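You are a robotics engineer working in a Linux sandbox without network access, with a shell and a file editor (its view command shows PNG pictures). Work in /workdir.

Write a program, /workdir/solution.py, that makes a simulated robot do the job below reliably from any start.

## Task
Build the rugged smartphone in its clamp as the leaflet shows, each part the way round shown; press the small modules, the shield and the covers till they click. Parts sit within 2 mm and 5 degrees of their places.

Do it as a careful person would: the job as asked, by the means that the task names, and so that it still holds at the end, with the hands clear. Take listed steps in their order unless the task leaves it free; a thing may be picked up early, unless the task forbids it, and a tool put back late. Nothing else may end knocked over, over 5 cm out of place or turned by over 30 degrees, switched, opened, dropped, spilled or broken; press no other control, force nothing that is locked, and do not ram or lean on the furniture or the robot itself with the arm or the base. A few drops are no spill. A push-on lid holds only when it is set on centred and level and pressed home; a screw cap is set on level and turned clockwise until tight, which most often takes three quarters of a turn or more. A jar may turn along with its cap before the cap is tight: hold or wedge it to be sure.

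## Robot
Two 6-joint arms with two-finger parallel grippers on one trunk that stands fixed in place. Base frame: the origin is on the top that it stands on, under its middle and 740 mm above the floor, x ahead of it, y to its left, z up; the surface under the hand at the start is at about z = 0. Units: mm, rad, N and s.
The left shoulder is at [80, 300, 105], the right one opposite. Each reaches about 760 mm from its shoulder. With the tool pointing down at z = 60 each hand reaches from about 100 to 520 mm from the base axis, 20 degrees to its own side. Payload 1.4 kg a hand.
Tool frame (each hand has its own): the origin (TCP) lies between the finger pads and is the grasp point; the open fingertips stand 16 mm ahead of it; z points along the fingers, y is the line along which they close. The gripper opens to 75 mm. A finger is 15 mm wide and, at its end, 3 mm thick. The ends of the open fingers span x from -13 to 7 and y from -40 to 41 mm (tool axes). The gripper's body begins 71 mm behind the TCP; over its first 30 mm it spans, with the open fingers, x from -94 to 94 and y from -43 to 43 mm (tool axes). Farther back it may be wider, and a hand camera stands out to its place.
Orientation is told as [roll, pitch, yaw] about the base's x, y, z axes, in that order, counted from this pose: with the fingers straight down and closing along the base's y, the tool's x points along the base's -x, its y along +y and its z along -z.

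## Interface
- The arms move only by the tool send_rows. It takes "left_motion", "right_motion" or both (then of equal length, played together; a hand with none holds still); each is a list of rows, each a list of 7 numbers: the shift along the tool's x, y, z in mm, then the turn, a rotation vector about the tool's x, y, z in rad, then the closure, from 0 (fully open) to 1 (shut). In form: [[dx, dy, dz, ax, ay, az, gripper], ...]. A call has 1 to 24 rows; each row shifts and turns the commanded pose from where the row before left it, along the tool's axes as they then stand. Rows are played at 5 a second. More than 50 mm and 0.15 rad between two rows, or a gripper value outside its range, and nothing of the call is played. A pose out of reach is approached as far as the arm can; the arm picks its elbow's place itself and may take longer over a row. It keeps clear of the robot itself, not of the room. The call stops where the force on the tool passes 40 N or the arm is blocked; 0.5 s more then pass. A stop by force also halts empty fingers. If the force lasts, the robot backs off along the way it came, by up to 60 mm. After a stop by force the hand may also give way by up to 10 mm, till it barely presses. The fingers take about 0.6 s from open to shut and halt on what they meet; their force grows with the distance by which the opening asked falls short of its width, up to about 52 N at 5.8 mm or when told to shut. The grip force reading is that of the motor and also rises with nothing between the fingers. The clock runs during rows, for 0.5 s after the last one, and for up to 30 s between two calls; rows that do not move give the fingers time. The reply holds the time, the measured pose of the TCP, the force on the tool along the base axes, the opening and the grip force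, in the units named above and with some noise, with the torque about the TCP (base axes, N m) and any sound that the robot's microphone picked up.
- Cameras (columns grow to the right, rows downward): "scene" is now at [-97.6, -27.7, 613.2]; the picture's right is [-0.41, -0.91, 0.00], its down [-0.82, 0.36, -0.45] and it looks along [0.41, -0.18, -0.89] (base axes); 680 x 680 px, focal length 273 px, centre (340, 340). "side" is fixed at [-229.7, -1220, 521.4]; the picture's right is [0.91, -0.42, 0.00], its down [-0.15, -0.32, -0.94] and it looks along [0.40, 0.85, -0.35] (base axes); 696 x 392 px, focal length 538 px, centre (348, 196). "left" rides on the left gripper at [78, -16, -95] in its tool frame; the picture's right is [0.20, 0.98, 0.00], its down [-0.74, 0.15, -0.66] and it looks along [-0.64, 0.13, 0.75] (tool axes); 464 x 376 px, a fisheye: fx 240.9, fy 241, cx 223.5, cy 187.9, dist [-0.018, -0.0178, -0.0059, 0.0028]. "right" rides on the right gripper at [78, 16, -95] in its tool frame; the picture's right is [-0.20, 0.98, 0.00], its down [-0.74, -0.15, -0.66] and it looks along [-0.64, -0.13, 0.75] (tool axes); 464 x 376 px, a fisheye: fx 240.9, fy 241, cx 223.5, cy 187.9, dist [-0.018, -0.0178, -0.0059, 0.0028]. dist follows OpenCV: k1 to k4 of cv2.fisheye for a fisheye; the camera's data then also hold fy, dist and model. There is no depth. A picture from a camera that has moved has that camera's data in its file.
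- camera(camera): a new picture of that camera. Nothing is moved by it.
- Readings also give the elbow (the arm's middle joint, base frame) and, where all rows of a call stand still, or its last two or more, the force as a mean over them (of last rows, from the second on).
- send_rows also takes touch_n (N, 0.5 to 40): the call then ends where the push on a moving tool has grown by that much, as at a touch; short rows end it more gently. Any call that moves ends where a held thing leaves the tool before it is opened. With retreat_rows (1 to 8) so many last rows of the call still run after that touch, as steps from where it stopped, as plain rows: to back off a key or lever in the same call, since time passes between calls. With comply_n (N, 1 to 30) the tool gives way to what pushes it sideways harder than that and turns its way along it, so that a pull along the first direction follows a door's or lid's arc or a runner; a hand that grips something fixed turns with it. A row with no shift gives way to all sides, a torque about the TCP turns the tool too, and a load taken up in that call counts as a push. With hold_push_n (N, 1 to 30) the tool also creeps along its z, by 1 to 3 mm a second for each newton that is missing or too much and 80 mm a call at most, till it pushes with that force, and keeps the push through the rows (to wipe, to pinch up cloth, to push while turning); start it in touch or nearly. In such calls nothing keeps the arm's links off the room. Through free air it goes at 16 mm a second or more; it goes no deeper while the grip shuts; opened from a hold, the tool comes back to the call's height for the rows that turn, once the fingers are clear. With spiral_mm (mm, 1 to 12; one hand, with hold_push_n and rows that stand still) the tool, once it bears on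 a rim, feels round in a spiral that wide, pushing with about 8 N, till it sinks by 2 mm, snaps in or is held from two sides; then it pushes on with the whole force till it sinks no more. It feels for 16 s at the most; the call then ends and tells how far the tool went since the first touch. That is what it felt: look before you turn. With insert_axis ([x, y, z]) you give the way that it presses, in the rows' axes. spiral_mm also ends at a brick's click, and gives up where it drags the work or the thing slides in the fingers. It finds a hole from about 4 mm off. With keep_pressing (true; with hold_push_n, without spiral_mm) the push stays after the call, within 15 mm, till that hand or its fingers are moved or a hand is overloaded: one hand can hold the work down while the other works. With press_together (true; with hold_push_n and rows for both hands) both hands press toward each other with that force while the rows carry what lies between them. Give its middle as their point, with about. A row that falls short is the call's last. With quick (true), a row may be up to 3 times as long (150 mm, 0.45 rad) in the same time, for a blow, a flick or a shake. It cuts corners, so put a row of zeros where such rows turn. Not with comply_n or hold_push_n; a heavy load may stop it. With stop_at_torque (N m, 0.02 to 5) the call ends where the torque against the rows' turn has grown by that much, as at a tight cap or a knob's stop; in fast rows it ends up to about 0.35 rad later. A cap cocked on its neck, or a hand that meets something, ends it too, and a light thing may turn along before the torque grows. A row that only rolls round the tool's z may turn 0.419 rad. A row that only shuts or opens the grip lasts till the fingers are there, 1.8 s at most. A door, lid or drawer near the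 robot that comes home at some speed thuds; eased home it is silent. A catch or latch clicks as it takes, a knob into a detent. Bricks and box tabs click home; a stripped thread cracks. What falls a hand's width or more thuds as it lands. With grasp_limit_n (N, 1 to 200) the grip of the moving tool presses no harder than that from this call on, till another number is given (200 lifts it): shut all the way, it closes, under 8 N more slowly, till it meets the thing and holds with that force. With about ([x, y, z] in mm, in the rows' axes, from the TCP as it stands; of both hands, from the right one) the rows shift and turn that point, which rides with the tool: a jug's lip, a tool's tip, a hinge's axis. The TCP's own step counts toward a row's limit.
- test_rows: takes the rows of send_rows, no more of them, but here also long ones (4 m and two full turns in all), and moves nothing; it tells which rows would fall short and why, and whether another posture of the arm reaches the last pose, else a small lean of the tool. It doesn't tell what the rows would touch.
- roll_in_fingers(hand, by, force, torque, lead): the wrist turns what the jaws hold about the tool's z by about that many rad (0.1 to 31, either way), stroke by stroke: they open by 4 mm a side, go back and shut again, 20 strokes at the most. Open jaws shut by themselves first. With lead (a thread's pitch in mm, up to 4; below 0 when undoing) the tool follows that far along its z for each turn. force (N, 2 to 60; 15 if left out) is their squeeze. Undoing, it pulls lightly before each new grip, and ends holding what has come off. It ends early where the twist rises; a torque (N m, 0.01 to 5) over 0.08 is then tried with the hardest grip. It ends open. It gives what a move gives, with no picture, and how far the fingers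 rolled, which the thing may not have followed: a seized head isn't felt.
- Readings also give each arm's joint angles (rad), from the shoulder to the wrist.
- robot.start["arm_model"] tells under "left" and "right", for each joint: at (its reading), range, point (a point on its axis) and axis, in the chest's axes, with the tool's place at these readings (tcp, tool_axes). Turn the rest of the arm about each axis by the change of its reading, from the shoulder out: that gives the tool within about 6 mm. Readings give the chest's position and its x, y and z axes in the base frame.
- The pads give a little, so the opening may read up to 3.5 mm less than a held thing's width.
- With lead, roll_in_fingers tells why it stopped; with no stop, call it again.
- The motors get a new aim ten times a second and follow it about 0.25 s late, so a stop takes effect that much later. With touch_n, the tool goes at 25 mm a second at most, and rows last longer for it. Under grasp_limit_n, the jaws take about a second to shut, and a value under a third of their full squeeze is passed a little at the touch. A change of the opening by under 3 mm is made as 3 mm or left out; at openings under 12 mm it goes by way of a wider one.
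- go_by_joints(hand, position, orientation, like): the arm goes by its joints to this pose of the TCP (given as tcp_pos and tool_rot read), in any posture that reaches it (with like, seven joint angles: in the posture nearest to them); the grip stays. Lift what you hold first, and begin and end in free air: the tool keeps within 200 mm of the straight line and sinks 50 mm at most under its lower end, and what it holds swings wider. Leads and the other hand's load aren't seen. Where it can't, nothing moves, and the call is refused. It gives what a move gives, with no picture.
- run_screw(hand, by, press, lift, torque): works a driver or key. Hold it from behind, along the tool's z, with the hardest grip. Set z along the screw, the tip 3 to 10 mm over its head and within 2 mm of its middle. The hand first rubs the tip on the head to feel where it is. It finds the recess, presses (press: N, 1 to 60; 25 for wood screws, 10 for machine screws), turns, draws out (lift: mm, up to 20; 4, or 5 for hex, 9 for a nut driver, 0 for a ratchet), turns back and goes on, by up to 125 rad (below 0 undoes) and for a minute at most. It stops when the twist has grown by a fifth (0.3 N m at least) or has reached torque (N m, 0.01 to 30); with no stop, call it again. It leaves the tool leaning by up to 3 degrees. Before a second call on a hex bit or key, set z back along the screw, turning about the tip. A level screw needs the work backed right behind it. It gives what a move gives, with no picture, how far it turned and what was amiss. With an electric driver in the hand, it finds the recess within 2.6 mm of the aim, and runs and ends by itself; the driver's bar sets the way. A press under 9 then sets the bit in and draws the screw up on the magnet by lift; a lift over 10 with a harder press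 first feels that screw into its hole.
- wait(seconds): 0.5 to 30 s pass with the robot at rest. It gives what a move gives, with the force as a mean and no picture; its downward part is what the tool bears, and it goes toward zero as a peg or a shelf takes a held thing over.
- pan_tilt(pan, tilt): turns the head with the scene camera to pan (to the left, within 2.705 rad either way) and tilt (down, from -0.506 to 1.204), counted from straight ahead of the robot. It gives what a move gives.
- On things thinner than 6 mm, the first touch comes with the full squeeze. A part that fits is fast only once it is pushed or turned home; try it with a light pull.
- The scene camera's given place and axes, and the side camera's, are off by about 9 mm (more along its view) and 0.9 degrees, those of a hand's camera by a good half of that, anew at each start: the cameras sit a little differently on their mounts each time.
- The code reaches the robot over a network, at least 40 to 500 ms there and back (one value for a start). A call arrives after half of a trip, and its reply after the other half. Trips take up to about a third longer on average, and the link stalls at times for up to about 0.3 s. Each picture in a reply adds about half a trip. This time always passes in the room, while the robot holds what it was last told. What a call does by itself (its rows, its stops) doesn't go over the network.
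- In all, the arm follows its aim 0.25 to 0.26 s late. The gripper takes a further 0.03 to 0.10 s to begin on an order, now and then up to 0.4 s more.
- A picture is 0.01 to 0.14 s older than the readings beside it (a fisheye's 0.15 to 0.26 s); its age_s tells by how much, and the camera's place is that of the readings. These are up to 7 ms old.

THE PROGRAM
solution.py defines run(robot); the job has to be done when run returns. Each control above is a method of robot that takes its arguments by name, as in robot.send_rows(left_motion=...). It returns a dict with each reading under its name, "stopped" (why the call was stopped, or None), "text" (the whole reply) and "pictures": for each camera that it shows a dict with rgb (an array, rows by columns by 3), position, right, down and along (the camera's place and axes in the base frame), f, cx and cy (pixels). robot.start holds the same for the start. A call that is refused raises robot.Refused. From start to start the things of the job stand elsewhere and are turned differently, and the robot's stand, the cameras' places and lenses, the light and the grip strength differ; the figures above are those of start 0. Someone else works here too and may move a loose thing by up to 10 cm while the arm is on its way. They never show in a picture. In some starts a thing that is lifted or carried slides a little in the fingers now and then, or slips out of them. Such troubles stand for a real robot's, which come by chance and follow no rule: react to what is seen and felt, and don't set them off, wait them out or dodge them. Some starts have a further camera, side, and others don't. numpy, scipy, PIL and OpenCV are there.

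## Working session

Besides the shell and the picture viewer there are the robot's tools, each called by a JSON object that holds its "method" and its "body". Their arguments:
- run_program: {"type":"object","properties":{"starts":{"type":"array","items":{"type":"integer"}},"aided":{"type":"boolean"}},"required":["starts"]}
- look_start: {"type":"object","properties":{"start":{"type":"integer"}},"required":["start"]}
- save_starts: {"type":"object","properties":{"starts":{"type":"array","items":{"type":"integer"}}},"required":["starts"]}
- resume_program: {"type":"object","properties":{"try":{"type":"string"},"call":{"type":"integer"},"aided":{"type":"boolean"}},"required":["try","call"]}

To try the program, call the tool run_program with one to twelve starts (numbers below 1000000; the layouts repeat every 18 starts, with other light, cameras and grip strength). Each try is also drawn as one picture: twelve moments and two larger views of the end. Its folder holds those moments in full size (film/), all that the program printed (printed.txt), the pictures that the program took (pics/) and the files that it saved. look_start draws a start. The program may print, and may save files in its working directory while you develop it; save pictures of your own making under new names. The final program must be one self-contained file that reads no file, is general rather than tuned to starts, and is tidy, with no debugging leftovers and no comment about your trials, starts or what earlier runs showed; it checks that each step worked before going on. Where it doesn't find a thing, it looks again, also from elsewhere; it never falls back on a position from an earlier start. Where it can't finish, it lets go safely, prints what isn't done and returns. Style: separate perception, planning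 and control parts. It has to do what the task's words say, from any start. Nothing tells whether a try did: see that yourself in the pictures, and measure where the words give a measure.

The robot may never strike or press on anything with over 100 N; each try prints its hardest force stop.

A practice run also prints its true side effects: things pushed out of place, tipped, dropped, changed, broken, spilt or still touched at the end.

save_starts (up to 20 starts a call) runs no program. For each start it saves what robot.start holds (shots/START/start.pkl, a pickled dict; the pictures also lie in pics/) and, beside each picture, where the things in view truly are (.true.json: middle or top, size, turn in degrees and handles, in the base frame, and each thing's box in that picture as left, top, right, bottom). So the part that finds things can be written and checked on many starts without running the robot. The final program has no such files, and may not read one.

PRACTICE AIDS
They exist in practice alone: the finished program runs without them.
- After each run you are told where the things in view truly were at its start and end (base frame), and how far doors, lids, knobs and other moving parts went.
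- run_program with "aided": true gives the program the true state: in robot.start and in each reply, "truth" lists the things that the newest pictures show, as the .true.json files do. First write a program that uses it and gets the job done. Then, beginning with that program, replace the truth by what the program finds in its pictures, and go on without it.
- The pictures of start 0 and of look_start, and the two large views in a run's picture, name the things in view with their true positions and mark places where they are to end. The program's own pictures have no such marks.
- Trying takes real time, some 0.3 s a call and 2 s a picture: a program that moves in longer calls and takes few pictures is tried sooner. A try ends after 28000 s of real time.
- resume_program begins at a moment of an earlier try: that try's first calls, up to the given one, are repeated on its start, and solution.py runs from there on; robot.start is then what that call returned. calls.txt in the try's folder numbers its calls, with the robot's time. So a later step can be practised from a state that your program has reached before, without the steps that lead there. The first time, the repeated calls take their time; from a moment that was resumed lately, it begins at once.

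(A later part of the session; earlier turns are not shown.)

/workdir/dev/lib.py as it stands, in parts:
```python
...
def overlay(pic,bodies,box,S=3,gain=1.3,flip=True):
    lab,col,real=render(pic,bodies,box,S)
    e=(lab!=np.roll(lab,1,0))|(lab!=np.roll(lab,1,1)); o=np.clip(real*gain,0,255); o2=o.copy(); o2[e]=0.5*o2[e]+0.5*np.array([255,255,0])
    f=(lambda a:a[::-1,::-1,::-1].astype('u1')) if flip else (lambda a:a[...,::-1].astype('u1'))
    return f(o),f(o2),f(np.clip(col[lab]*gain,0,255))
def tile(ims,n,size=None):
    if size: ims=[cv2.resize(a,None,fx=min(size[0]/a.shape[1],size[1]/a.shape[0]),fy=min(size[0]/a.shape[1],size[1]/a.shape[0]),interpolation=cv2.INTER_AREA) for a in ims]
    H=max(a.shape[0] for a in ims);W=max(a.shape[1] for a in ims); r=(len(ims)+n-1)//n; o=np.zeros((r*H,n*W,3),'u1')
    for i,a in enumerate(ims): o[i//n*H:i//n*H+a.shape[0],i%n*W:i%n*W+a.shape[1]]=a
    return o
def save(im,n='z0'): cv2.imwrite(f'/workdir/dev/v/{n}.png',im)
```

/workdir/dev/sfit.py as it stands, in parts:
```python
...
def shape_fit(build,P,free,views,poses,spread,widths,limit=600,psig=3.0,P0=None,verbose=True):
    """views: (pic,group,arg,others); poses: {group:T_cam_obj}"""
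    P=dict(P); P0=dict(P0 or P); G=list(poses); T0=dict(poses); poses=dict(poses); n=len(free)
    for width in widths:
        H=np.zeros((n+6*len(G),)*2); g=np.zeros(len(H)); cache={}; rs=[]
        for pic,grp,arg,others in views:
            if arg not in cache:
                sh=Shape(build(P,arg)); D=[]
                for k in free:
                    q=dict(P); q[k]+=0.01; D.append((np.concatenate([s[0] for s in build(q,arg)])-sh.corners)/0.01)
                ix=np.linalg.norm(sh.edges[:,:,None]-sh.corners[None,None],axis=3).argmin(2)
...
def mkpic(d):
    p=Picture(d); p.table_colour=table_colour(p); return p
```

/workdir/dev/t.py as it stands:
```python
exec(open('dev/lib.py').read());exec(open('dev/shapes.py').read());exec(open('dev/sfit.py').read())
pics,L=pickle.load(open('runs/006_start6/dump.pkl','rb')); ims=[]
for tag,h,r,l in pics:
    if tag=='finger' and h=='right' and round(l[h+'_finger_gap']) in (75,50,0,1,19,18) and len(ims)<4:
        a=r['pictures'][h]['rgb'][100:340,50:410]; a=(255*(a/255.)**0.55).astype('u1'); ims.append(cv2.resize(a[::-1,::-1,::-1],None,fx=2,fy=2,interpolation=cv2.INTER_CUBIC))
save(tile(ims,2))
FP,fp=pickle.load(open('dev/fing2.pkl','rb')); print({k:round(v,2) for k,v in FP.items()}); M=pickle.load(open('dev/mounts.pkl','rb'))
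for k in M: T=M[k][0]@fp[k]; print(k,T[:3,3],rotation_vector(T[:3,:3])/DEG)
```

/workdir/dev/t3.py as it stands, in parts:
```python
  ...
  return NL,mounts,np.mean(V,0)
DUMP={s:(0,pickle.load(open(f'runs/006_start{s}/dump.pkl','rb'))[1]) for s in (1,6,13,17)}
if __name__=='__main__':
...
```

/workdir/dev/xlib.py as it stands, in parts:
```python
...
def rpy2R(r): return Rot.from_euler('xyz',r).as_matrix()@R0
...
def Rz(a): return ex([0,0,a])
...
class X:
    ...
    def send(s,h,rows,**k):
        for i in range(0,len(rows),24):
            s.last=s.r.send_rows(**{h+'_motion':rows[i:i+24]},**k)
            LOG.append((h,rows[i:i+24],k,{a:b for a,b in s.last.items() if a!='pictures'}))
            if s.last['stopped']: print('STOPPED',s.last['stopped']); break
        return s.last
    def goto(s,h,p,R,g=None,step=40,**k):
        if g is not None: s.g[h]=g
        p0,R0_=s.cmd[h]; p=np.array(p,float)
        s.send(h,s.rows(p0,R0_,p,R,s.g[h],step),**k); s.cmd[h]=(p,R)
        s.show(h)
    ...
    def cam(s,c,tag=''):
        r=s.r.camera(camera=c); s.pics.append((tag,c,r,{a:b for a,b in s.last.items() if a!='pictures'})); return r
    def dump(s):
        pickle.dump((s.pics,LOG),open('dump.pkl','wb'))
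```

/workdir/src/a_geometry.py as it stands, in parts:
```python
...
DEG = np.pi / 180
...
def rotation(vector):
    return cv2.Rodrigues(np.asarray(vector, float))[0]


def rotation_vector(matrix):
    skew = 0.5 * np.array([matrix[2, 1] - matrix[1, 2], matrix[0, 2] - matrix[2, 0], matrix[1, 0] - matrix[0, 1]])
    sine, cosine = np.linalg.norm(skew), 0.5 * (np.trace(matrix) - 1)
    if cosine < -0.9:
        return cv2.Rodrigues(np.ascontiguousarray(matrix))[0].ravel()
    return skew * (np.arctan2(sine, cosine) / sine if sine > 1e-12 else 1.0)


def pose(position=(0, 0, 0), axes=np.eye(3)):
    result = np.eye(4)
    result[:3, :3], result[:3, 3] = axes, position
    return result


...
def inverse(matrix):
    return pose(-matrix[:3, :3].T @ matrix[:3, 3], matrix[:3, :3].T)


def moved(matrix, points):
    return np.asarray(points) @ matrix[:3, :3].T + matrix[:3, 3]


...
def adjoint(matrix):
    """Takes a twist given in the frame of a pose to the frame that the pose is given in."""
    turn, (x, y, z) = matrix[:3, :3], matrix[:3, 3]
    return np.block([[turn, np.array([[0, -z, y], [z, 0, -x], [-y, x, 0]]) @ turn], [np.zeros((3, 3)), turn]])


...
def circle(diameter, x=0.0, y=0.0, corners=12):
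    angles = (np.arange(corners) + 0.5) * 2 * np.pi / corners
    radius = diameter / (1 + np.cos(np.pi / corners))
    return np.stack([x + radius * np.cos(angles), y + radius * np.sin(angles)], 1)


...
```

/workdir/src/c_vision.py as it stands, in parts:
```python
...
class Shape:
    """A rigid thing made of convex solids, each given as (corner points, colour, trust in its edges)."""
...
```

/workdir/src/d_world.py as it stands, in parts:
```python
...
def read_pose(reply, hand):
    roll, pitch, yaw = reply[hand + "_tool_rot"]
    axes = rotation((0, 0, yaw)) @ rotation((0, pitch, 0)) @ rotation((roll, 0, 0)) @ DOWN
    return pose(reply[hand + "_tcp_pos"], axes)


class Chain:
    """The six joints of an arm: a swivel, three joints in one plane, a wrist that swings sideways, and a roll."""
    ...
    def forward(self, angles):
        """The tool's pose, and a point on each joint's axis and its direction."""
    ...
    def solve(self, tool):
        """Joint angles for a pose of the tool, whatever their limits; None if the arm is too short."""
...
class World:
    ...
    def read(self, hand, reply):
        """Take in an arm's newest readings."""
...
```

View /workdir/dev/v/z0.png

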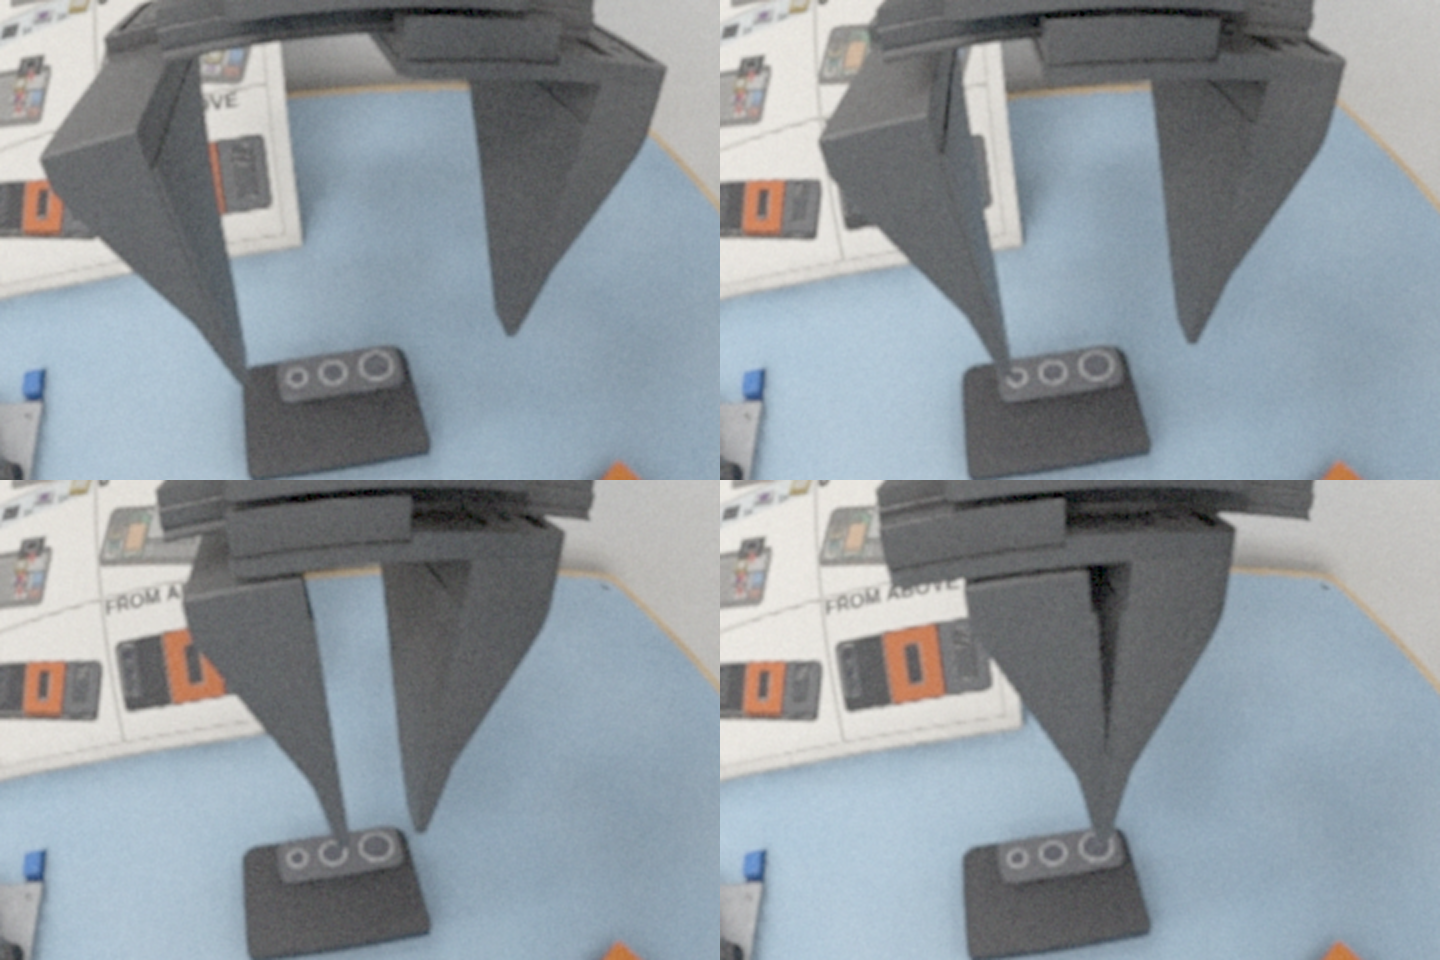

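```bash
cd /workdir && cat > dev/t5.py <<'E'
exec(open('dev/lib.py').read());exec(open('dev/shapes.py').read());exec(open('dev/sfit.py').read())
FP,fp=pickle.load(open('dev/fing2.pkl','rb')); M=pickle.load(open('dev/mounts.pkl','rb'))
G=pose([-1.6,0,1.8],rotation([0,15*DEG,0]))
P={}
for i in range(3):
    z,w,o,t=[FP[k+str(i)] for k in 'zwot']; inn=[0,0.4,2.35][i]
    for nm,xx in (('a',w),('b',-w),('c',o),('d',-o)):
        p=moved(G,[FP['x0']+xx,0,z]); P[f'{nm}x{i}']=p[0]; P[f'{nm}z{i}']=p[2]
    P[f't{i}']=t; P[f'u{i}']=t; P[f'i{i}']=inn; P[f'j{i}']=inn
def fing(p,gap):
    S=[]
    for s in (1,-1):
        sec=lambda i:[(p[f'{n}x{i}'],s*(gap/2+p[f'{y}{i}']),p[f'{n}z{i}']) for n,y in zip('abcd','ijtu')]
        S+=[(np.array(sec(0)+sec(1),float),(52,54,56),1),(np.array(sec(1)+sec(2),float),(52,54,56),1)]
    return S
views=[];poses={};spread={}
for s in (1,6,13,17):
    pics,L=pickle.load(open(f'runs/006_start{s}/dump.pkl','rb'))
    for tag,h,r,l in pics:
        if tag=='finger': views.append((mkpic(r['pictures'][h]),(s,h),round(l[h+'_finger_gap'],1),[]))
    for h in HANDS:
        poses[s,h]=fp[s,h]@inverse(G); A=adjoint(M[s,h][0]); spread[s,h]=A@M[s,h][1]@A.T
src=open('dev/sfit.py').read().replace('T0=dict(poses);','T0={k:inverse(M[k][0]) for k in poses};'); exec(src)
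print({k:round(v,1) for k,v in P.items()})
free=[k for k in P if k not in('az2','bz2','cz2','dz2')]
P,poses=shape_fit(fing,P,free,views,poses,spread,[1.5,1,1,.7,.7,.5,.5,.5],limit=500,psig=2)
for k in M: T=M[k][0]@poses[k]; print(k,T[:3,3],rotation_vector(T[:3,:3])/DEG)
pickle.dump((P,poses),open('dev/fing3.pkl','wb'))
ims=[]
for v in views[14:21:2]+views[21:28:2]:
    ims.append(overlay(v[0],[(Shape(fing(P,v[2])),poses[v[1]])],(110,130,330,260),3,1.8)[1])
save(tile(ims,2))
E
export OMP_NUM_THREADS=1; time python dev/t5.py
```

```text
{'ax0': np.float64(6.1), 'az0': np.float64(12.5), 'bx0': np.float64(-3.6), 'bz0': np.float64(15.2), 'cx0': np.float64(8.0), 'cz0': np.float64(12.0), 'dx0': np.float64(-5.4), 'dz0': np.float64(15.6), 't0': np.float64(2.4), 'u0': np.float64(2.4), 'i0': 0, 'j0': 0, 'ax1': np.float64(11.0), 'az1': np.float64(-4.0), 'bx1': np.float64(-16.1), 'bz1': np.float64(3.3), 'cx1': np.float64(5.0), 'cz1': np.float64(-2.4), 'dx1': np.float64(-10.1), 'dz1': np.float64(1.7), 't1': np.float64(6.0), 'u1': np.float64(6.0), 'i1': 0.4, 'j1': 0.4, 'ax2': np.float64(20.7), 'az2': np.float64(-62.1), 'bx2': np.float64(-53.5), 'bz2': np.float64(-42.3), 'cx2': np.float64(5.7), 'cz2': np.float64(-58.1), 'dx2': np.float64(-38.6), 'dz2': np.float64(-46.3), 't2': np.float64(26.4), 'u2': np.float64(26.4), 'i2': 2.4, 'j2': 2.4}
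rms 0.431 ax0=6.53(0.13) az0=12.71(0.16) bx0=-3.46(0.30) bz0=11.75(0.25) cx0=6.75(0.12) cz0=13.15(0.20) dx0=-5.44(2.00) dz0=15.64(2.00) t0=2.62(0.04) u0=2.41(2.00) i0=-0.15(0.04) j0=-0.43(0.06) ax1=9.94(0.08) az1=-3.02(0.11) bx1=-14.52(0.11) bz1=1.27(0.09) cx1=7.52(0.09) cz1=-10.64(0.18) dx1=-9.82(1.99) dz1=1.18(1.96) t1=6.34(0.07) u1=5.90(0.47) i1=0.29(0.02) j1=-0.08(0.02) ax2=18.78(0.13) bx2=-52.68(0.13) cx2=6.35(0.08) dx2=-41.68(0.16) t2=25.87(0.04) u2=27.04(0.09) i2=3.29(0.03) j2=2.36(0.02)
(1, 'left') [ 0.7  -0.14  0.42] [0.04 0.05 0.38]
(1, 'right') [ 0.01 -0.08 -0.39] [ 0.09  0.01 -0.44]
(6, 'left') [-0.01  0.14  1.84] [-0.04  0.15  0.33]
(6, 'right') [-0.08 -0.19  0.39] [ 0.4   0.23 -0.06]
(13, 'left') [ 0.23 -0.07 -0.18] [ 0.07 -0.06  0.27]
(13, 'right') [-0.27 -0.28  1.78] [ 0.15  0.05 -0.4 ]
(17, 'left') [-0.72 -0.68 -0.68] [ 0.06 -0.22 -0.54]
(17, 'right') [-0.46  0.16  1.64] [0.18 0.03 0.23]
real	0m6.956s
user	0m6.678s
sys	0m0.292s
```

View /workdir/dev/v/z0.png

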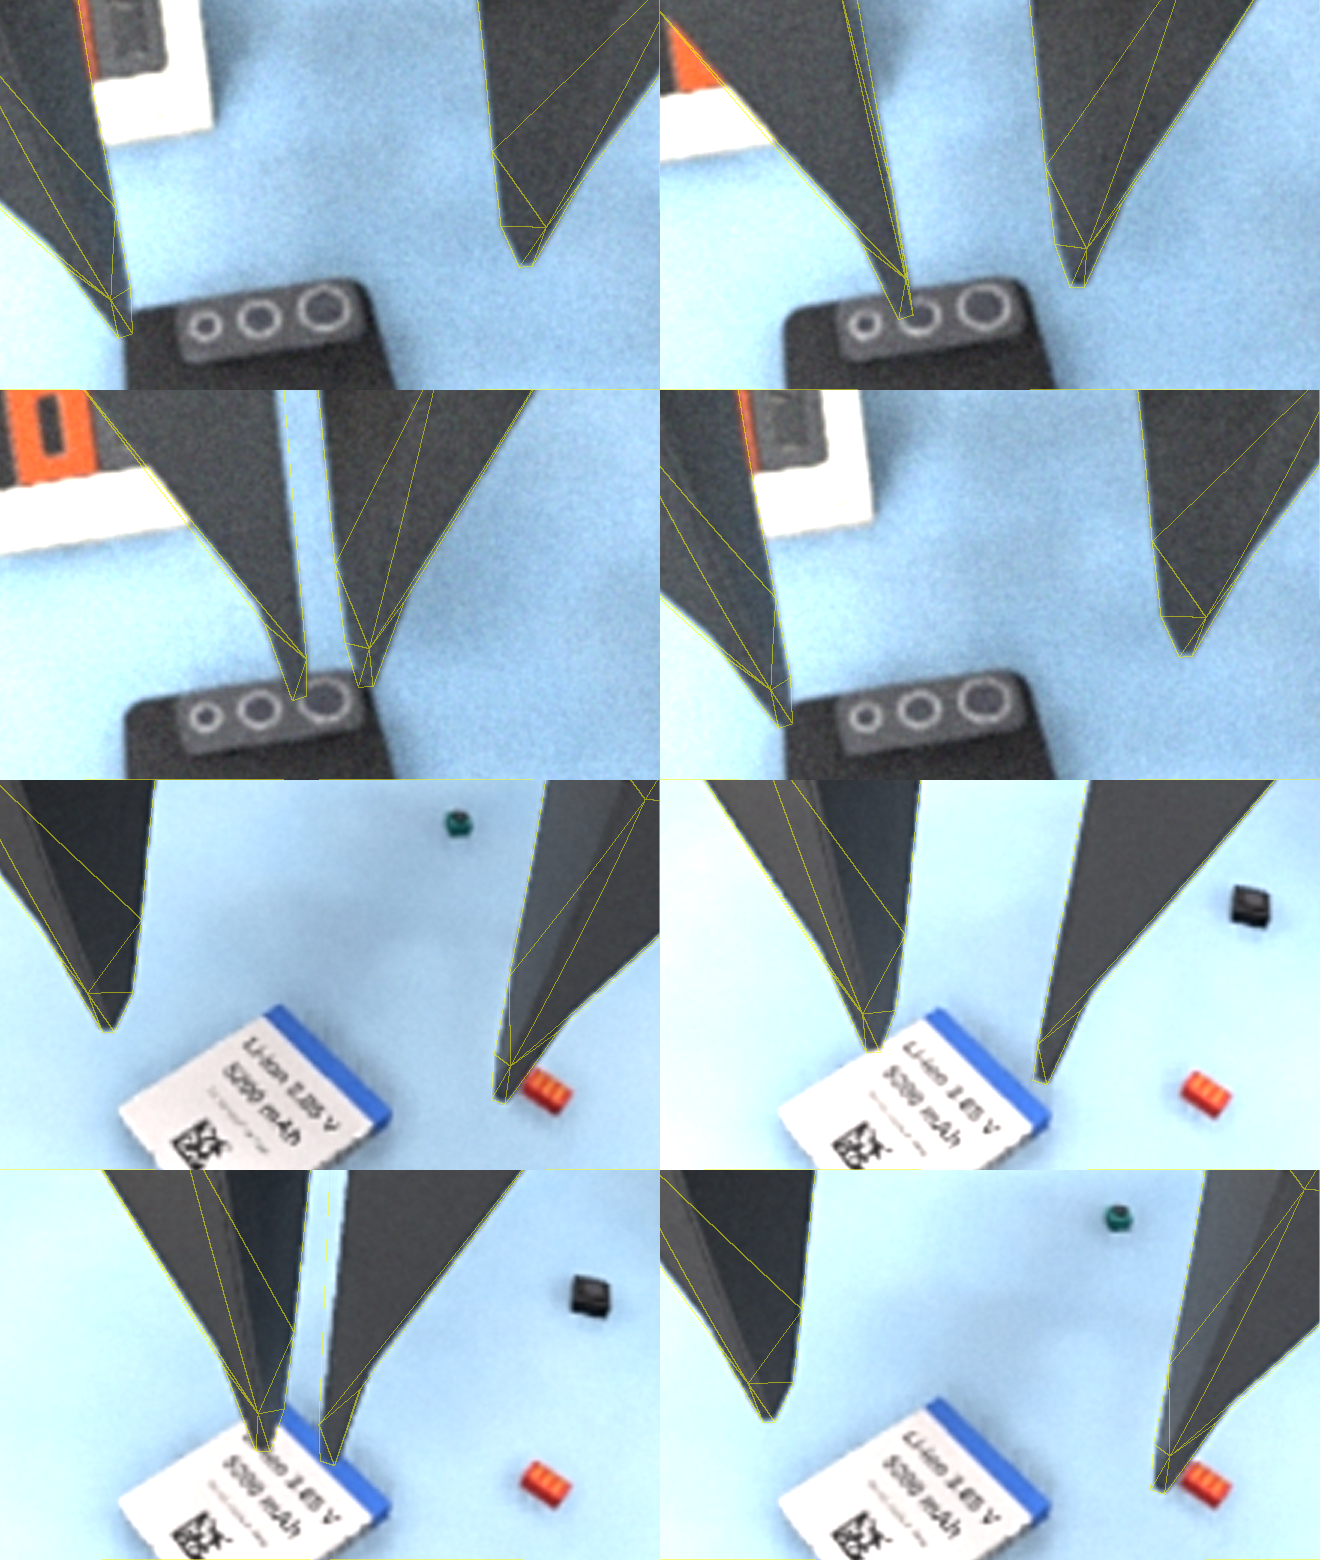

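```bash
cd /workdir && cat > dev/e5.py <<'E'
def run(robot):
    x=X(robot); rng=np.random.default_rng(0); x.show=lambda h:None
    ch={h:Chain(robot.start,h) for h in HANDS}; out=[]
    for h,p,yaw in (('right',[300,-60,70],0.0),('left',[300,60,70],-1.5),('right',[250,-330,70],1.0)):
        sg=1 if h=='left' else -1
        x.goto(h,[330,sg*290,110],rpy2R([0,0,0])); x.goto(h,p,rpy2R([0,0,yaw])); q0=ch[h].solve(pose(*x.cmd[h])); q=q0.copy(); seq=[]
        for i in range(70):
            a=0.004 if i%10<6 else 0.012
            q=q+rng.uniform(-a,a,6)-0.1*(q-q0); T=ch[h].forward(q)[0]; x.goto(h,T[:3,3],T[:3,:3]); r1=ch[h].solve(read_pose(x.last,h))
            if i%5==0: x.send(h,[[0]*7]*3)
            seq.append((q.copy(),r1,ch[h].solve(read_pose(x.last,h)),x.last[h+'_contact_force']))
        out.append(seq); x.goto(h,[330,sg*290,110],rpy2R([0,0,0]))
    pickle.dump((out,robot.start),open('out.pkl','wb'))
    x.goto('right',[260,-60,130],rpy2R([0,0,0]))
    for p,r in (([260,110,110],[0,-0.6,-1.57]),([260,70,100],[0,-0.75,-1.57]),([220,70,100],[0,-0.75,-1.3])):
        x.goto('left',p,Rz(r[2])@rpy2R([0,r[1],0])); x.send('left',[[0]*7]); x.cam('left','other')
    x.goto('left',[330,290,110],rpy2R([0,0,0])); x.goto('right',[330,-290,110],rpy2R([0,0,0]))
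    x.dump()
E
cat src/[a-d]_*.py dev/xlib.py dev/e5.py > solution.py; python - <<'E'
import json
for s in (1,):
    print([(t['name'],t['centre'][:2]) for t in json.load(open(f'/workdir/shots/{s}/pics/000_scene.true.json'))['things']])
E
```

```text
[('green main board', [128.0, 168.0]), ('silver battery', [303.0, 325.0]), ('large black camera', [377.0, 208.0]), ('gold camera', [219.0, 167.0]), ('small teal camera', [385.0, 63.0]), ('white earpiece', [298.0, 137.0]), ('loudspeaker', [179.0, 75.0]), ('blue charging module', [272.0, -253.0]), ('yellow card reader', [220.0, -312.0]), ('silver buzzer', [170.0, -59.0]), ('red headphone jack', [359.0, 23.0]), ('black camera cover', [311.0, -165.0]), ('grey speaker cover', [324.0, -372.0]), ('orange battery door', [187.0, -231.0]), ('copper shield', [199.0, 293.0]), ('leaflet', [524.0, 0.0])]
```

{"method": "run_program", "body": {"starts": [1,19], "aided": true}}

```text
start 1: the program ran to its end; ended at 243 s after 273 calls; force stops 0; side effects: none; picture: runs/007_start1/film.png
truly, at the start (base frame, mm): green main board middle [128.0, 168.0, 4.0], turned 86.0 degrees; silver battery middle [303.0, 325.0, 5.0], turned 86.0 degrees; large black camera middle [377.0, 208.0, 4.0], turned -62.0 degrees; gold camera middle [219.0, 167.0, 4.0], turned 7.0 degrees; small teal camera middle [385.0, 63.0, 4.0], turned 86.0 degrees; white earpiece middle [298.0, 137.0, 4.0], turned 38.0 degrees; loudspeaker middle [179.0, 75.0, 4.0], turned 15.0 degrees; blue charging module middle [272.0, -253.0, 4.0], turned -155.0 degrees; yellow card reader middle [220.0, -312.0, 3.0], turned -167.0 degrees; silver buzzer middle [170.0, -59.0, 3.0], turned 61.0 degrees; red headphone jack middle [359.0, 23.0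, 4.0], turned 16.0 degrees; black camera cover middle [311.0, -165.0, 7.0], turned 8.0 degrees; grey speaker cover middle [324.0, -372.0, 7.0], turned 87.0 degrees; orange battery door middle [187.0, -231.0, 7.0], turned 131.0 degrees; copper shield middle [199.0, 293.0, 3.0], turned 34.0 degrees; leaflet middle [524.0, 0.0, 133.0], turned -90.0 degrees
truly, at the end (base frame, mm): green main board middle [128.0, 168.0, 4.0], turned 86.0 degrees; silver battery middle [303.0, 325.0, 5.0], turned 86.0 degrees; large black camera middle [377.0, 208.0, 4.0], turned -62.0 degrees; gold camera middle [219.0, 167.0, 4.0], turned 7.0 degrees; small teal camera middle [385.0, 63.0, 4.0], turned 86.0 degrees; white earpiece middle [298.0, 137.0, 4.0], turned 38.0 degrees; loudspeaker middle [179.0, 75.0, 4.0], turned 15.0 degrees; blue charging module middle [272.0, -253.0, 4.0], turned -155.0 degrees; yellow card reader middle [220.0, -312.0, 3.0], turned -167.0 degrees; silver buzzer middle [170.0, -59.0, 3.0], turned 61.0 degrees; red headphone jack middle [359.0, 23.0, 4.0], turned 16.0 degrees; black camera cover middle [311.0, -165.0, 7.0], turned 8.0 degrees; grey speaker cover middle [324.0, -372.0, 7.0], turned 87.0 degrees; orange battery door middle [187.0, -231.0, 7.0], turned 131.0 degrees; copper shield middle [199.0, 293.0, 3.0], turned 34.0 degrees; leaflet middle [524.0, 0.0, 133.0], turned -90.0 degrees

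start 19: the program ran to its end; ended at 335 s after 273 calls; force stops 0; side effects: none; picture: runs/007_start19/film.png
truly, at the start (base frame, mm): green main board middle [128.0, 168.0, 4.0], turned 86.0 degrees; silver battery middle [303.0, 325.0, 5.0], turned 86.0 degrees; large black camera middle [377.0, 208.0, 4.0], turned -62.0 degrees; gold camera middle [219.0, 167.0, 4.0], turned 7.0 degrees; small teal camera middle [385.0, 63.0, 4.0], turned 86.0 degrees; white earpiece middle [298.0, 137.0, 4.0], turned 38.0 degrees; loudspeaker middle [179.0, 75.0, 4.0], turned 15.0 degrees; blue charging module middle [272.0, -253.0, 4.0], turned -155.0 degrees; yellow card reader middle [220.0, -312.0, 3.0], turned -167.0 degrees; silver buzzer middle [170.0, -59.0, 3.0], turned 61.0 degrees; red headphone jack middle [359.0, 23.0, 4.0], turned 16.0 degrees; black camera cover middle [311.0, -165.0, 7.0], turned 8.0 degrees; grey speaker cover middle [324.0, -372.0, 7.0], turned 87.0 degrees; orange battery door middle [187.0, -231.0, 7.0], turned 131.0 degrees; copper shield middle [199.0, 293.0, 3.0], turned 34.0 degrees; leaflet middle [524.0, 0.0, 133.0], turned -90.0 degrees
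truly, at the end (base frame, mm): green main board middle [128.0, 168.0, 4.0], turned 86.0 degrees; silver battery middle [303.0, 325.0, 5.0], turned 86.0 degrees; large black camera middle [377.0, 208.0, 4.0], turned -62.0 degrees; gold camera middle [219.0, 167.0, 4.0], turned 7.0 degrees; small teal camera middle [385.0, 63.0, 4.0], turned 86.0 degrees; white earpiece middle [298.0, 137.0, 4.0], turned 38.0 degrees; loudspeaker middle [179.0, 75.0, 4.0], turned 15.0 degrees; blue charging module middle [272.0, -253.0, 4.0], turned -155.0 degrees; yellow card reader middle [220.0, -312.0, 3.0], turned -167.0 degrees; silver buzzer middle [170.0, -59.0, 3.0], turned 61.0 degrees; red headphone jack middle [359.0, 23.0, 4.0], turned 16.0 degrees; black camera cover middle [311.0, -165.0, 7.0], turned 8.0 degrees; grey speaker cover middle [324.0, -372.0, 7.0], turned 87.0 degrees; orange battery door middle [187.0, -231.0, 7.0], turned 131.0 degrees; copper shield middle [199.0, 293.0, 3.0], turned 34.0 degrees; leaflet middle [524.0, 0.0, 133.0], turned -90.0 degrees
```

```bash
cd /workdir && cat > dev/t.py <<'E'
exec(open('dev/lib.py').read());exec(open('dev/sfit.py').read())
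im=np.full((6*200,6*300,3),255,'u1')
for a,s in enumerate((1,19)):
    out,st=pickle.load(open(f'runs/007_start{s}/out.pkl','rb'))
    for b,seq in enumerate(out):
        c=np.array([v[0] for v in seq]);r=np.array([v[1] for v in seq]);r2=np.array([v[2] for v in seq]); lag=(c-r2)[1:]*1e3; dq=np.diff(r2,axis=0)*1e3
        print(s,b,'creep',(r2-r)[::5].std(0)*1e3)
        for j in range(6):
            x0,y0=j*300+150,(a*3+b)*200+100
            cv2.line(im,(x0-140,y0),(x0+140,y0),(200,200,200));cv2.line(im,(x0,y0-95),(x0,y0+95),(200,200,200))
            for k in (-5,5): cv2.line(im,(x0-140,y0+k*10),(x0+140,y0+k*10),(230,230,200))
            for u,v in zip(dq[:,j],lag[:,j]): cv2.circle(im,(int(x0+u*12),int(y0-v*10)),2,(200,0,0),-1)
save(im)
pics,L=pickle.load(open('runs/007_start1/dump.pkl','rb'))
save(tile([cv2.resize((255*(p[2]['pictures']['left']['rgb'][20:220,120:330]/255.)**.6).astype('u1')[::-1,::-1,::-1],None,fx=3,fy=3,interpolation=cv2.INTER_CUBIC) for p in pics],3),'z1')
E
python dev/t.py
```

```text
1 0 creep [0.72 0.7  0.7  0.87 1.   0.73]
1 1 creep [0.42 0.75 1.01 1.   0.43 0.63]
1 2 creep [0.97 0.61 0.41 0.85 0.81 0.44]
19 0 creep [0.77 0.38 0.36 0.41 0.92 0.7 ]
19 1 creep [0.68 0.46 0.78 0.91 0.71 0.54]
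19 2 creep [0.88 0.3  0.34 0.31 0.72 0.4 ]
```

View /workdir/dev/v/z0.png

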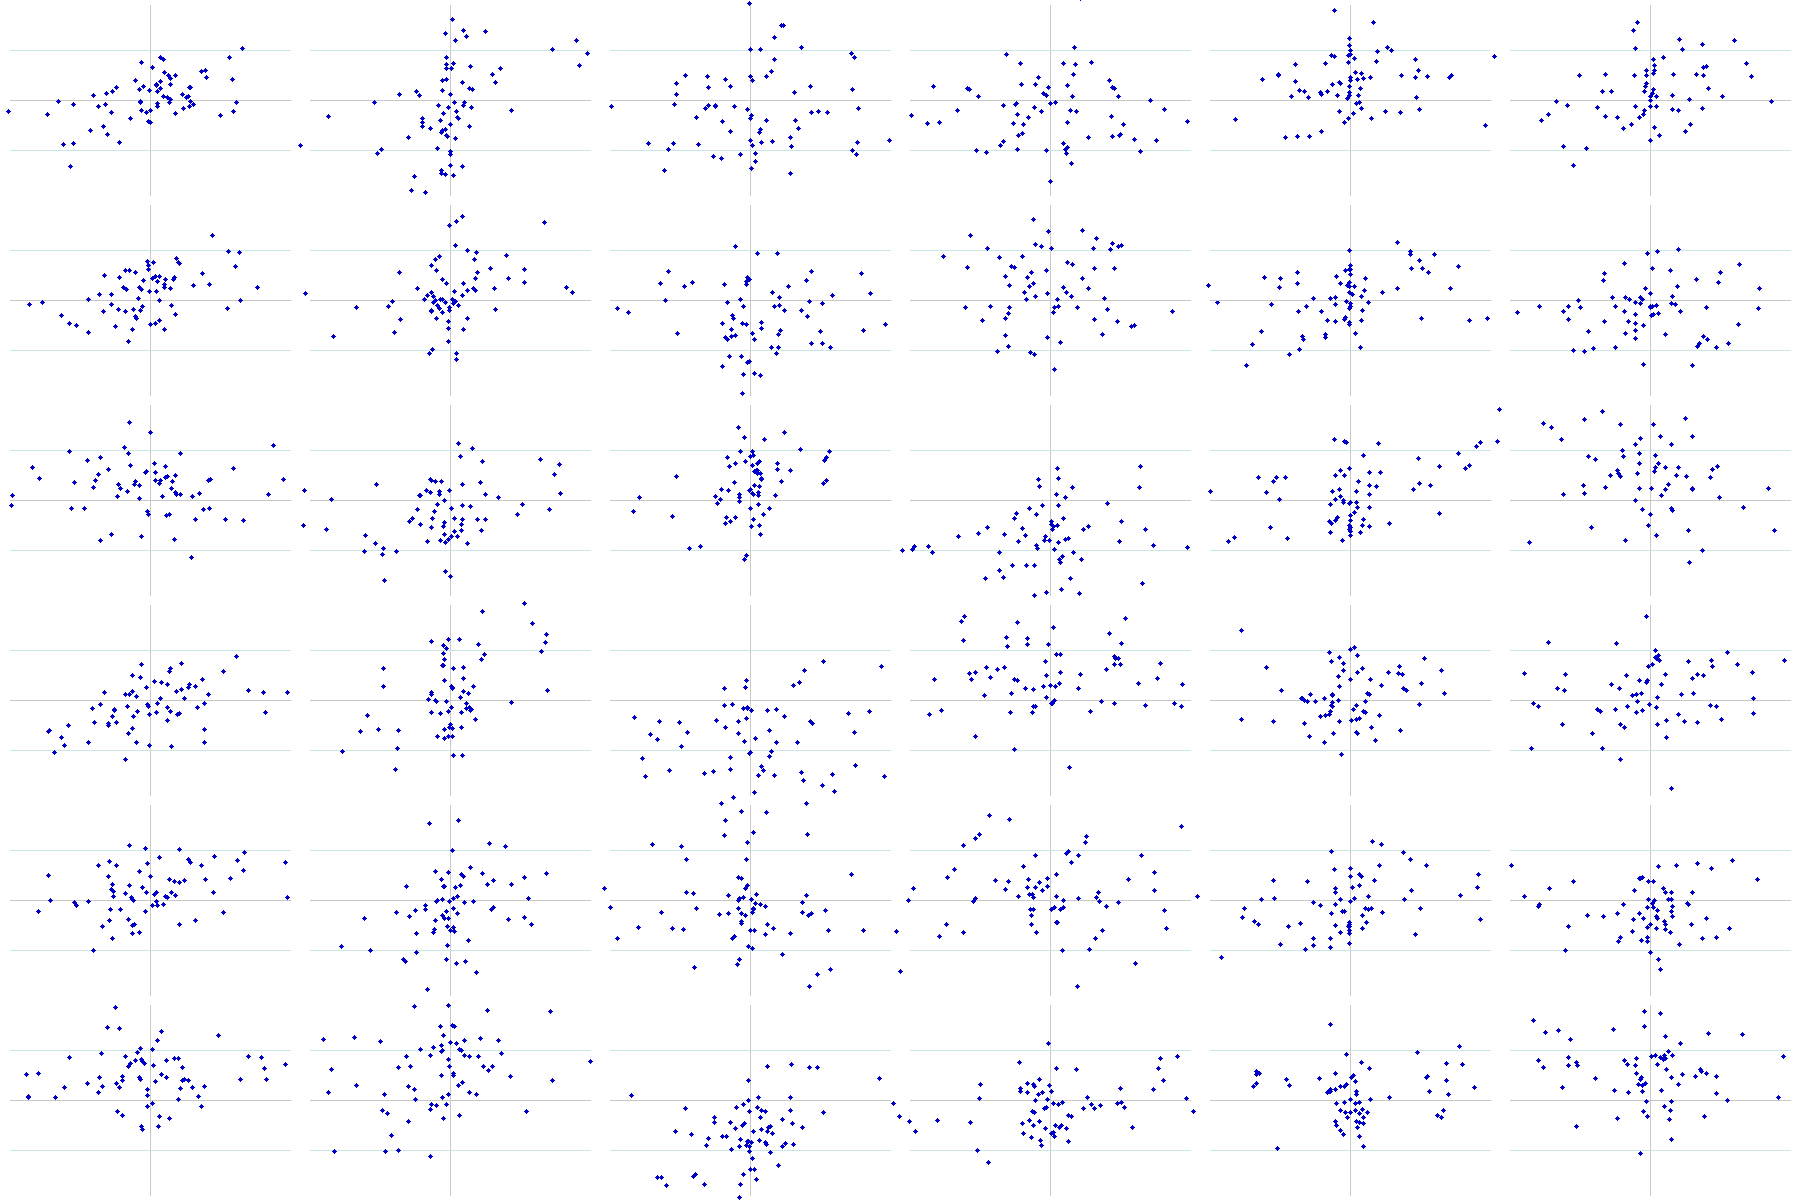

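View /workdir/dev/v/z1.png

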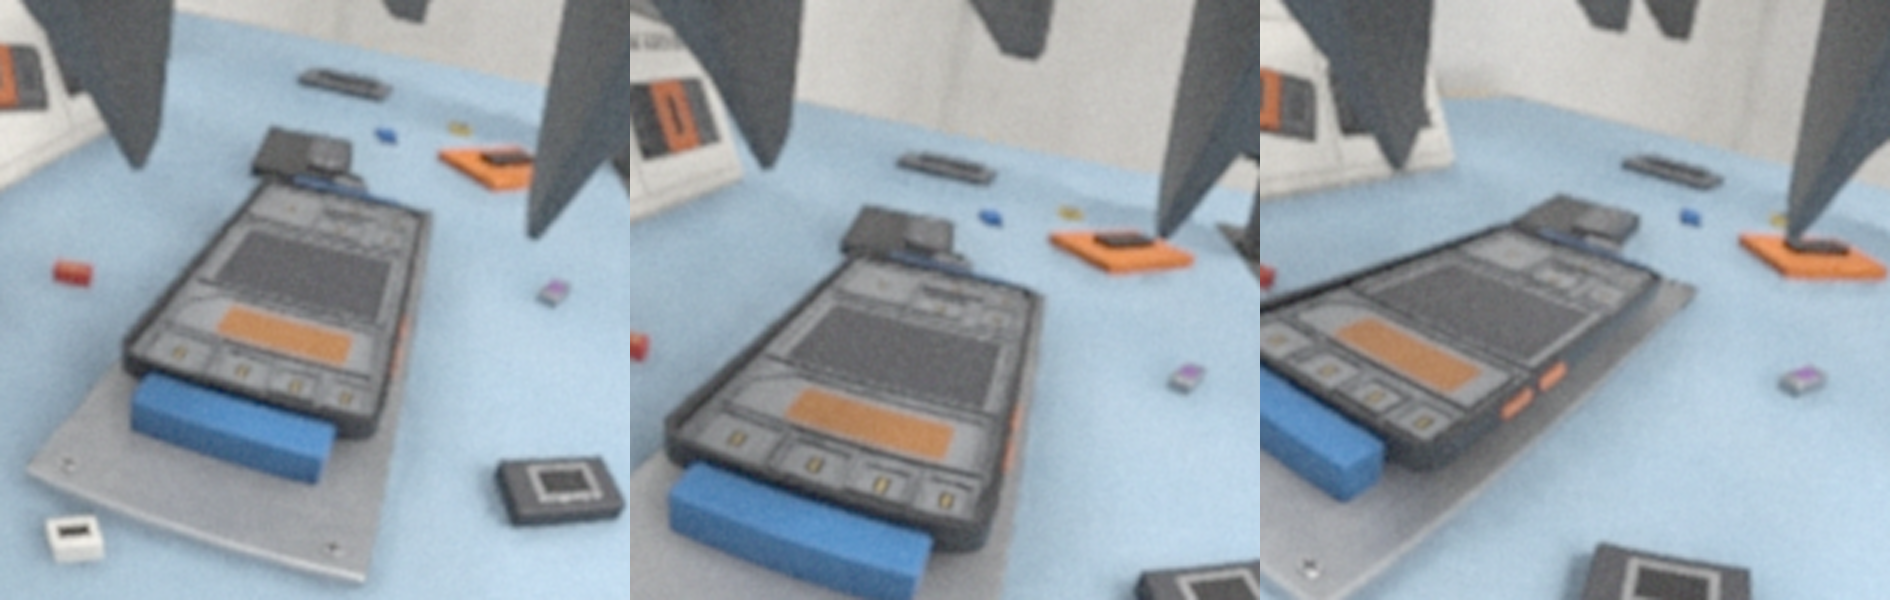

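```bash
cd /workdir && cat > dev/t.py <<'E'
exec(open('dev/lib.py').read());exec(open('dev/sfit.py').read())
im=np.full((6*220,1800,3),255,'u1')
for a,(s,b) in enumerate(((1,0),(19,2))):
    out,st=pickle.load(open(f'runs/007_start{s}/out.pkl','rb')); seq=out[b]
    c=np.array([v[0] for v in seq]);r=np.array([v[1] for v in seq]);r2=np.array([v[2] for v in seq]); m=c.mean(0)
    for j in range(6):
        for d,col in ((c,(0,0,220)),(r,(0,160,0)),(r2,(200,0,0))):
            p=np.c_[a*900+20+np.arange(70)*12,j*220+110-(d[:,j]-m[j])*5000].astype('i4'); cv2.polylines(im,[p],False,col,1,cv2.LINE_AA)
            for q in p: cv2.circle(im,tuple(map(int,q)),2,col,-1)
save(im)
E
python dev/t.py
```

```text
(no output)
```

View /workdir/dev/v/z0.png

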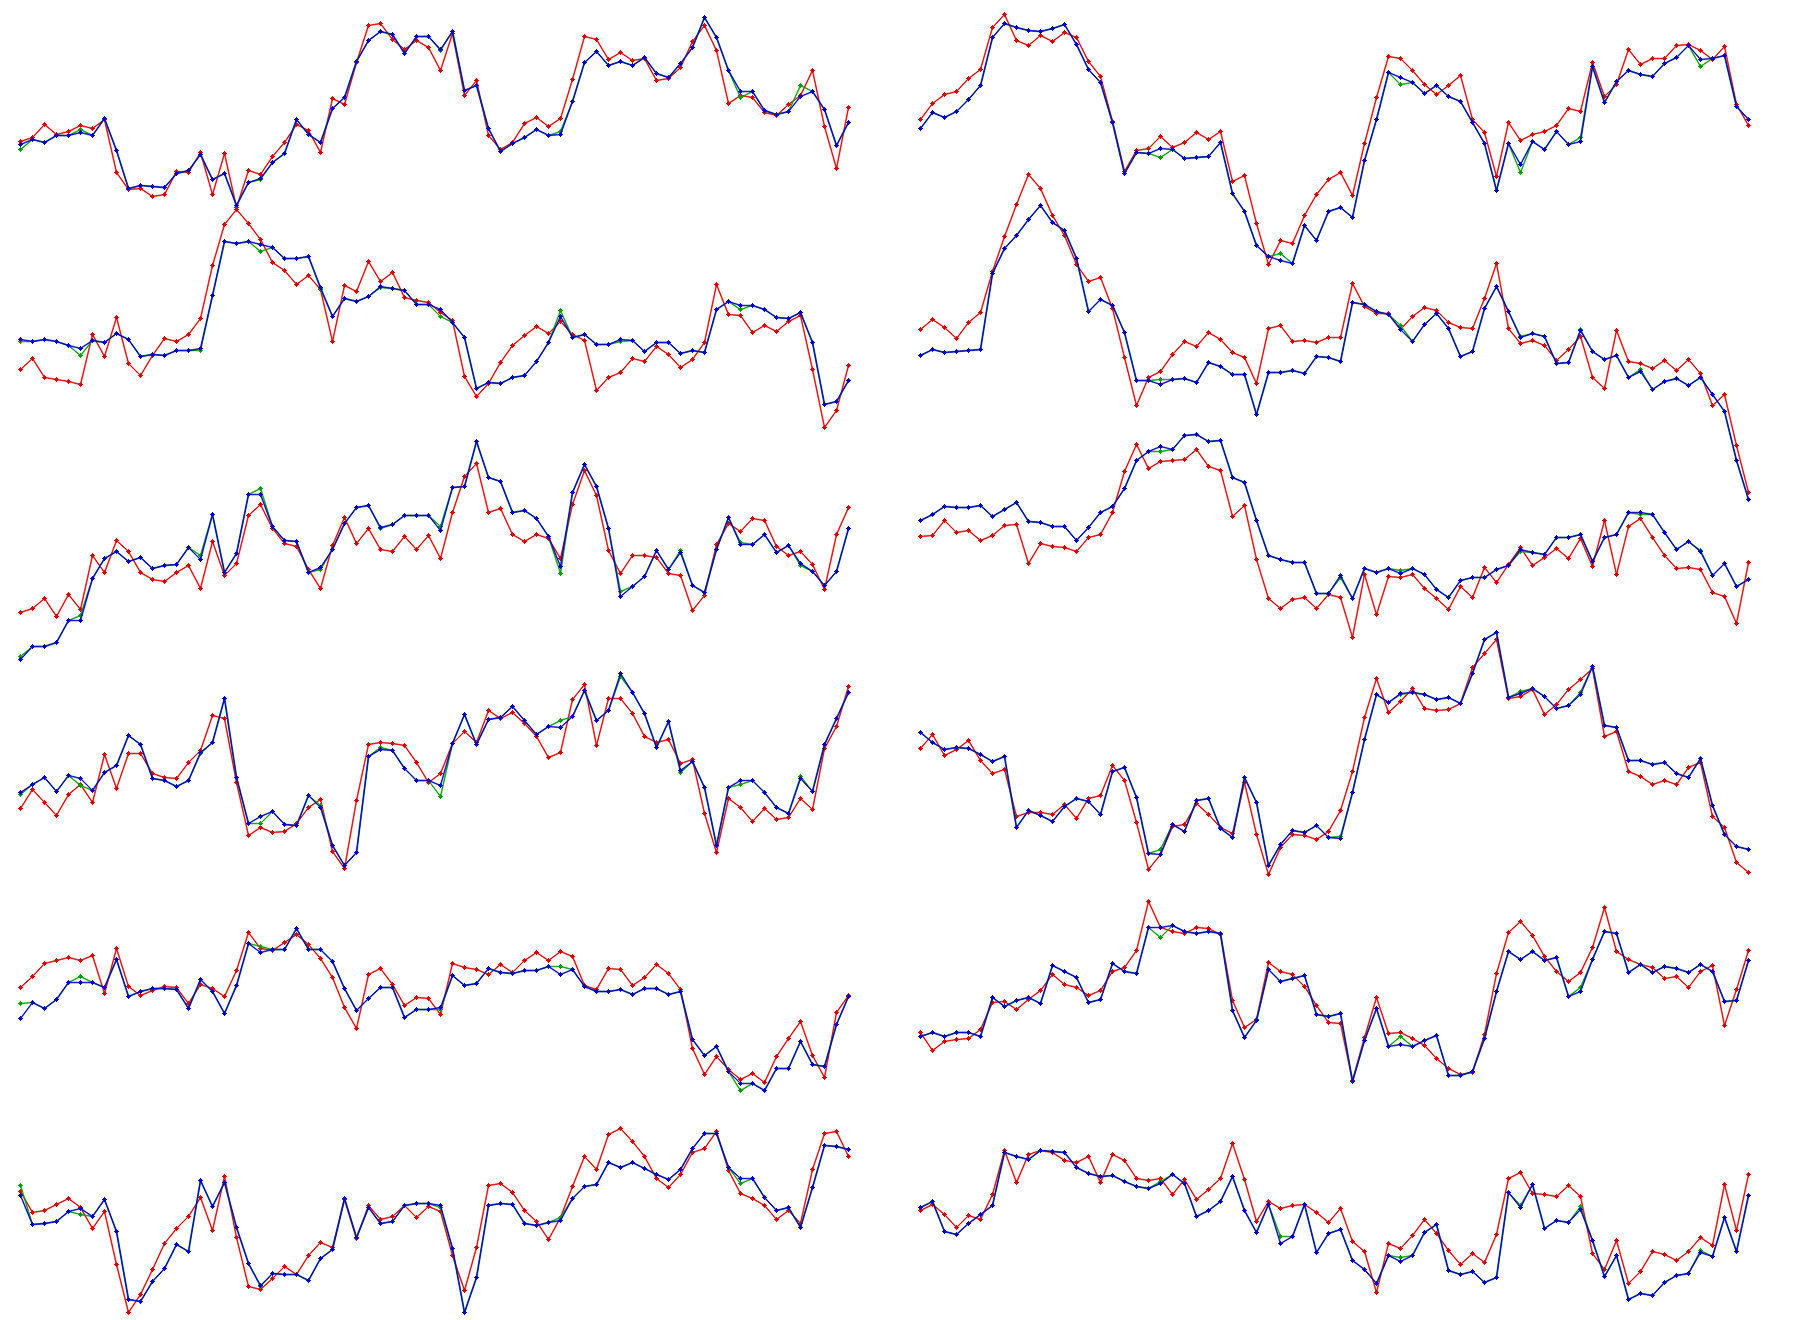

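```bash
cd /workdir && cat > dev/e5.py <<'E'
def run(robot):
    x=X(robot); rng=np.random.default_rng(0); x.show=lambda h:None
    h='right'; x.goto(h,[300,-60,70],rpy2R([0,0,0.7])); out={}
    def rec(name,steps,n=1,still=0):
        seq=out.setdefault(name,[])
        for d in steps:
            p,R=x.cmd[h]; x.send(h,[list(map(float,R.T@np.array(d,float)/n))+[0,0,0,0]]*n+[[0]*7]*still); x.cmd[h]=(p+d,R)
            seq.append((pose(*x.cmd[h]),read_pose(x.last,h),x.last[h+'_joint angles'],x.last[h+'_contact_force']))
    rec('still',[np.zeros(3)]*12)
    a=np.array([1,1,0])*.7071; b=np.array([-1,1,0])*.7071; z=np.array([0,0,1.])
    for nm,d in (('rad',a),('tan',b),('z',z)): rec(nm,[.25*d]*20+[-.25*d]*30+[1*d]*6+[-1*d]*6+[0*d]*3)
    rec('updown',[-10*z,10*z]*10); rec('updownslow',[-10*z,10*z]*10,10)
    pickle.dump((out,robot.start),open('out.pkl','wb'))
E
cat src/[a-d]_*.py dev/xlib.py dev/e5.py > solution.py
```

```text
(no output)
```

{"method": "run_program", "body": {"starts": [1], "aided": true}}

```text
start 1: the program ran to its end; ended at 227 s after 248 calls; force stops 0; side effects: none; picture: runs/008_start1/film.png
truly, at the start (base frame, mm): green main board middle [128.0, 168.0, 4.0], turned 86.0 degrees; silver battery middle [303.0, 325.0, 5.0], turned 86.0 degrees; large black camera middle [377.0, 208.0, 4.0], turned -62.0 degrees; gold camera middle [219.0, 167.0, 4.0], turned 7.0 degrees; small teal camera middle [385.0, 63.0, 4.0], turned 86.0 degrees; white earpiece middle [298.0, 137.0, 4.0], turned 38.0 degrees; loudspeaker middle [179.0, 75.0, 4.0], turned 15.0 degrees; blue charging module middle [272.0, -253.0, 4.0], turned -155.0 degrees; yellow card reader middle [220.0, -312.0, 3.0], turned -167.0 degrees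; silver buzzer middle [170.0, -59.0, 3.0], turned 61.0 degrees; red headphone jack middle [359.0, 23.0, 4.0], turned 16.0 degrees; black camera cover middle [311.0, -165.0, 7.0], turned 8.0 degrees; grey speaker cover middle [324.0, -372.0, 7.0], turned 87.0 degrees; orange battery door middle [187.0, -231.0, 7.0], turned 131.0 degrees; copper shield middle [199.0, 293.0, 3.0], turned 34.0 degrees; leaflet middle [524.0, 0.0, 133.0], turned -90.0 degrees
truly, at the end (base frame, mm): green main board middle [128.0, 168.0, 4.0], turned 86.0 degrees; silver battery middle [303.0, 325.0, 5.0], turned 86.0 degrees; large black camera middle [377.0, 208.0, 4.0], turned -62.0 degrees; gold camera middle [219.0, 167.0, 4.0], turned 7.0 degrees; small teal camera middle [385.0, 63.0, 4.0], turned 86.0 degrees; white earpiece middle [298.0, 137.0, 4.0], turned 38.0 degrees; loudspeaker middle [179.0, 75.0, 4.0], turned 15.0 degrees; blue charging module middle [272.0, -253.0, 4.0], turned -155.0 degrees; yellow card reader middle [220.0, -312.0, 3.0], turned -167.0 degrees; silver buzzer middle [170.0, -59.0, 3.0], turned 61.0 degrees; red headphone jack middle [359.0, 23.0, 4.0], turned 16.0 degrees; black camera cover middle [311.0, -165.0, 7.0], turned 8.0 degrees; grey speaker cover middle [324.0, -372.0, 7.0], turned 87.0 degrees; orange battery door middle [187.0, -231.0, 7.0], turned 131.0 degrees; copper shield middle [199.0, 293.0, 3.0], turned 34.0 degrees; leaflet middle [524.0, 0.0, 133.0], turned -90.0 degrees
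```

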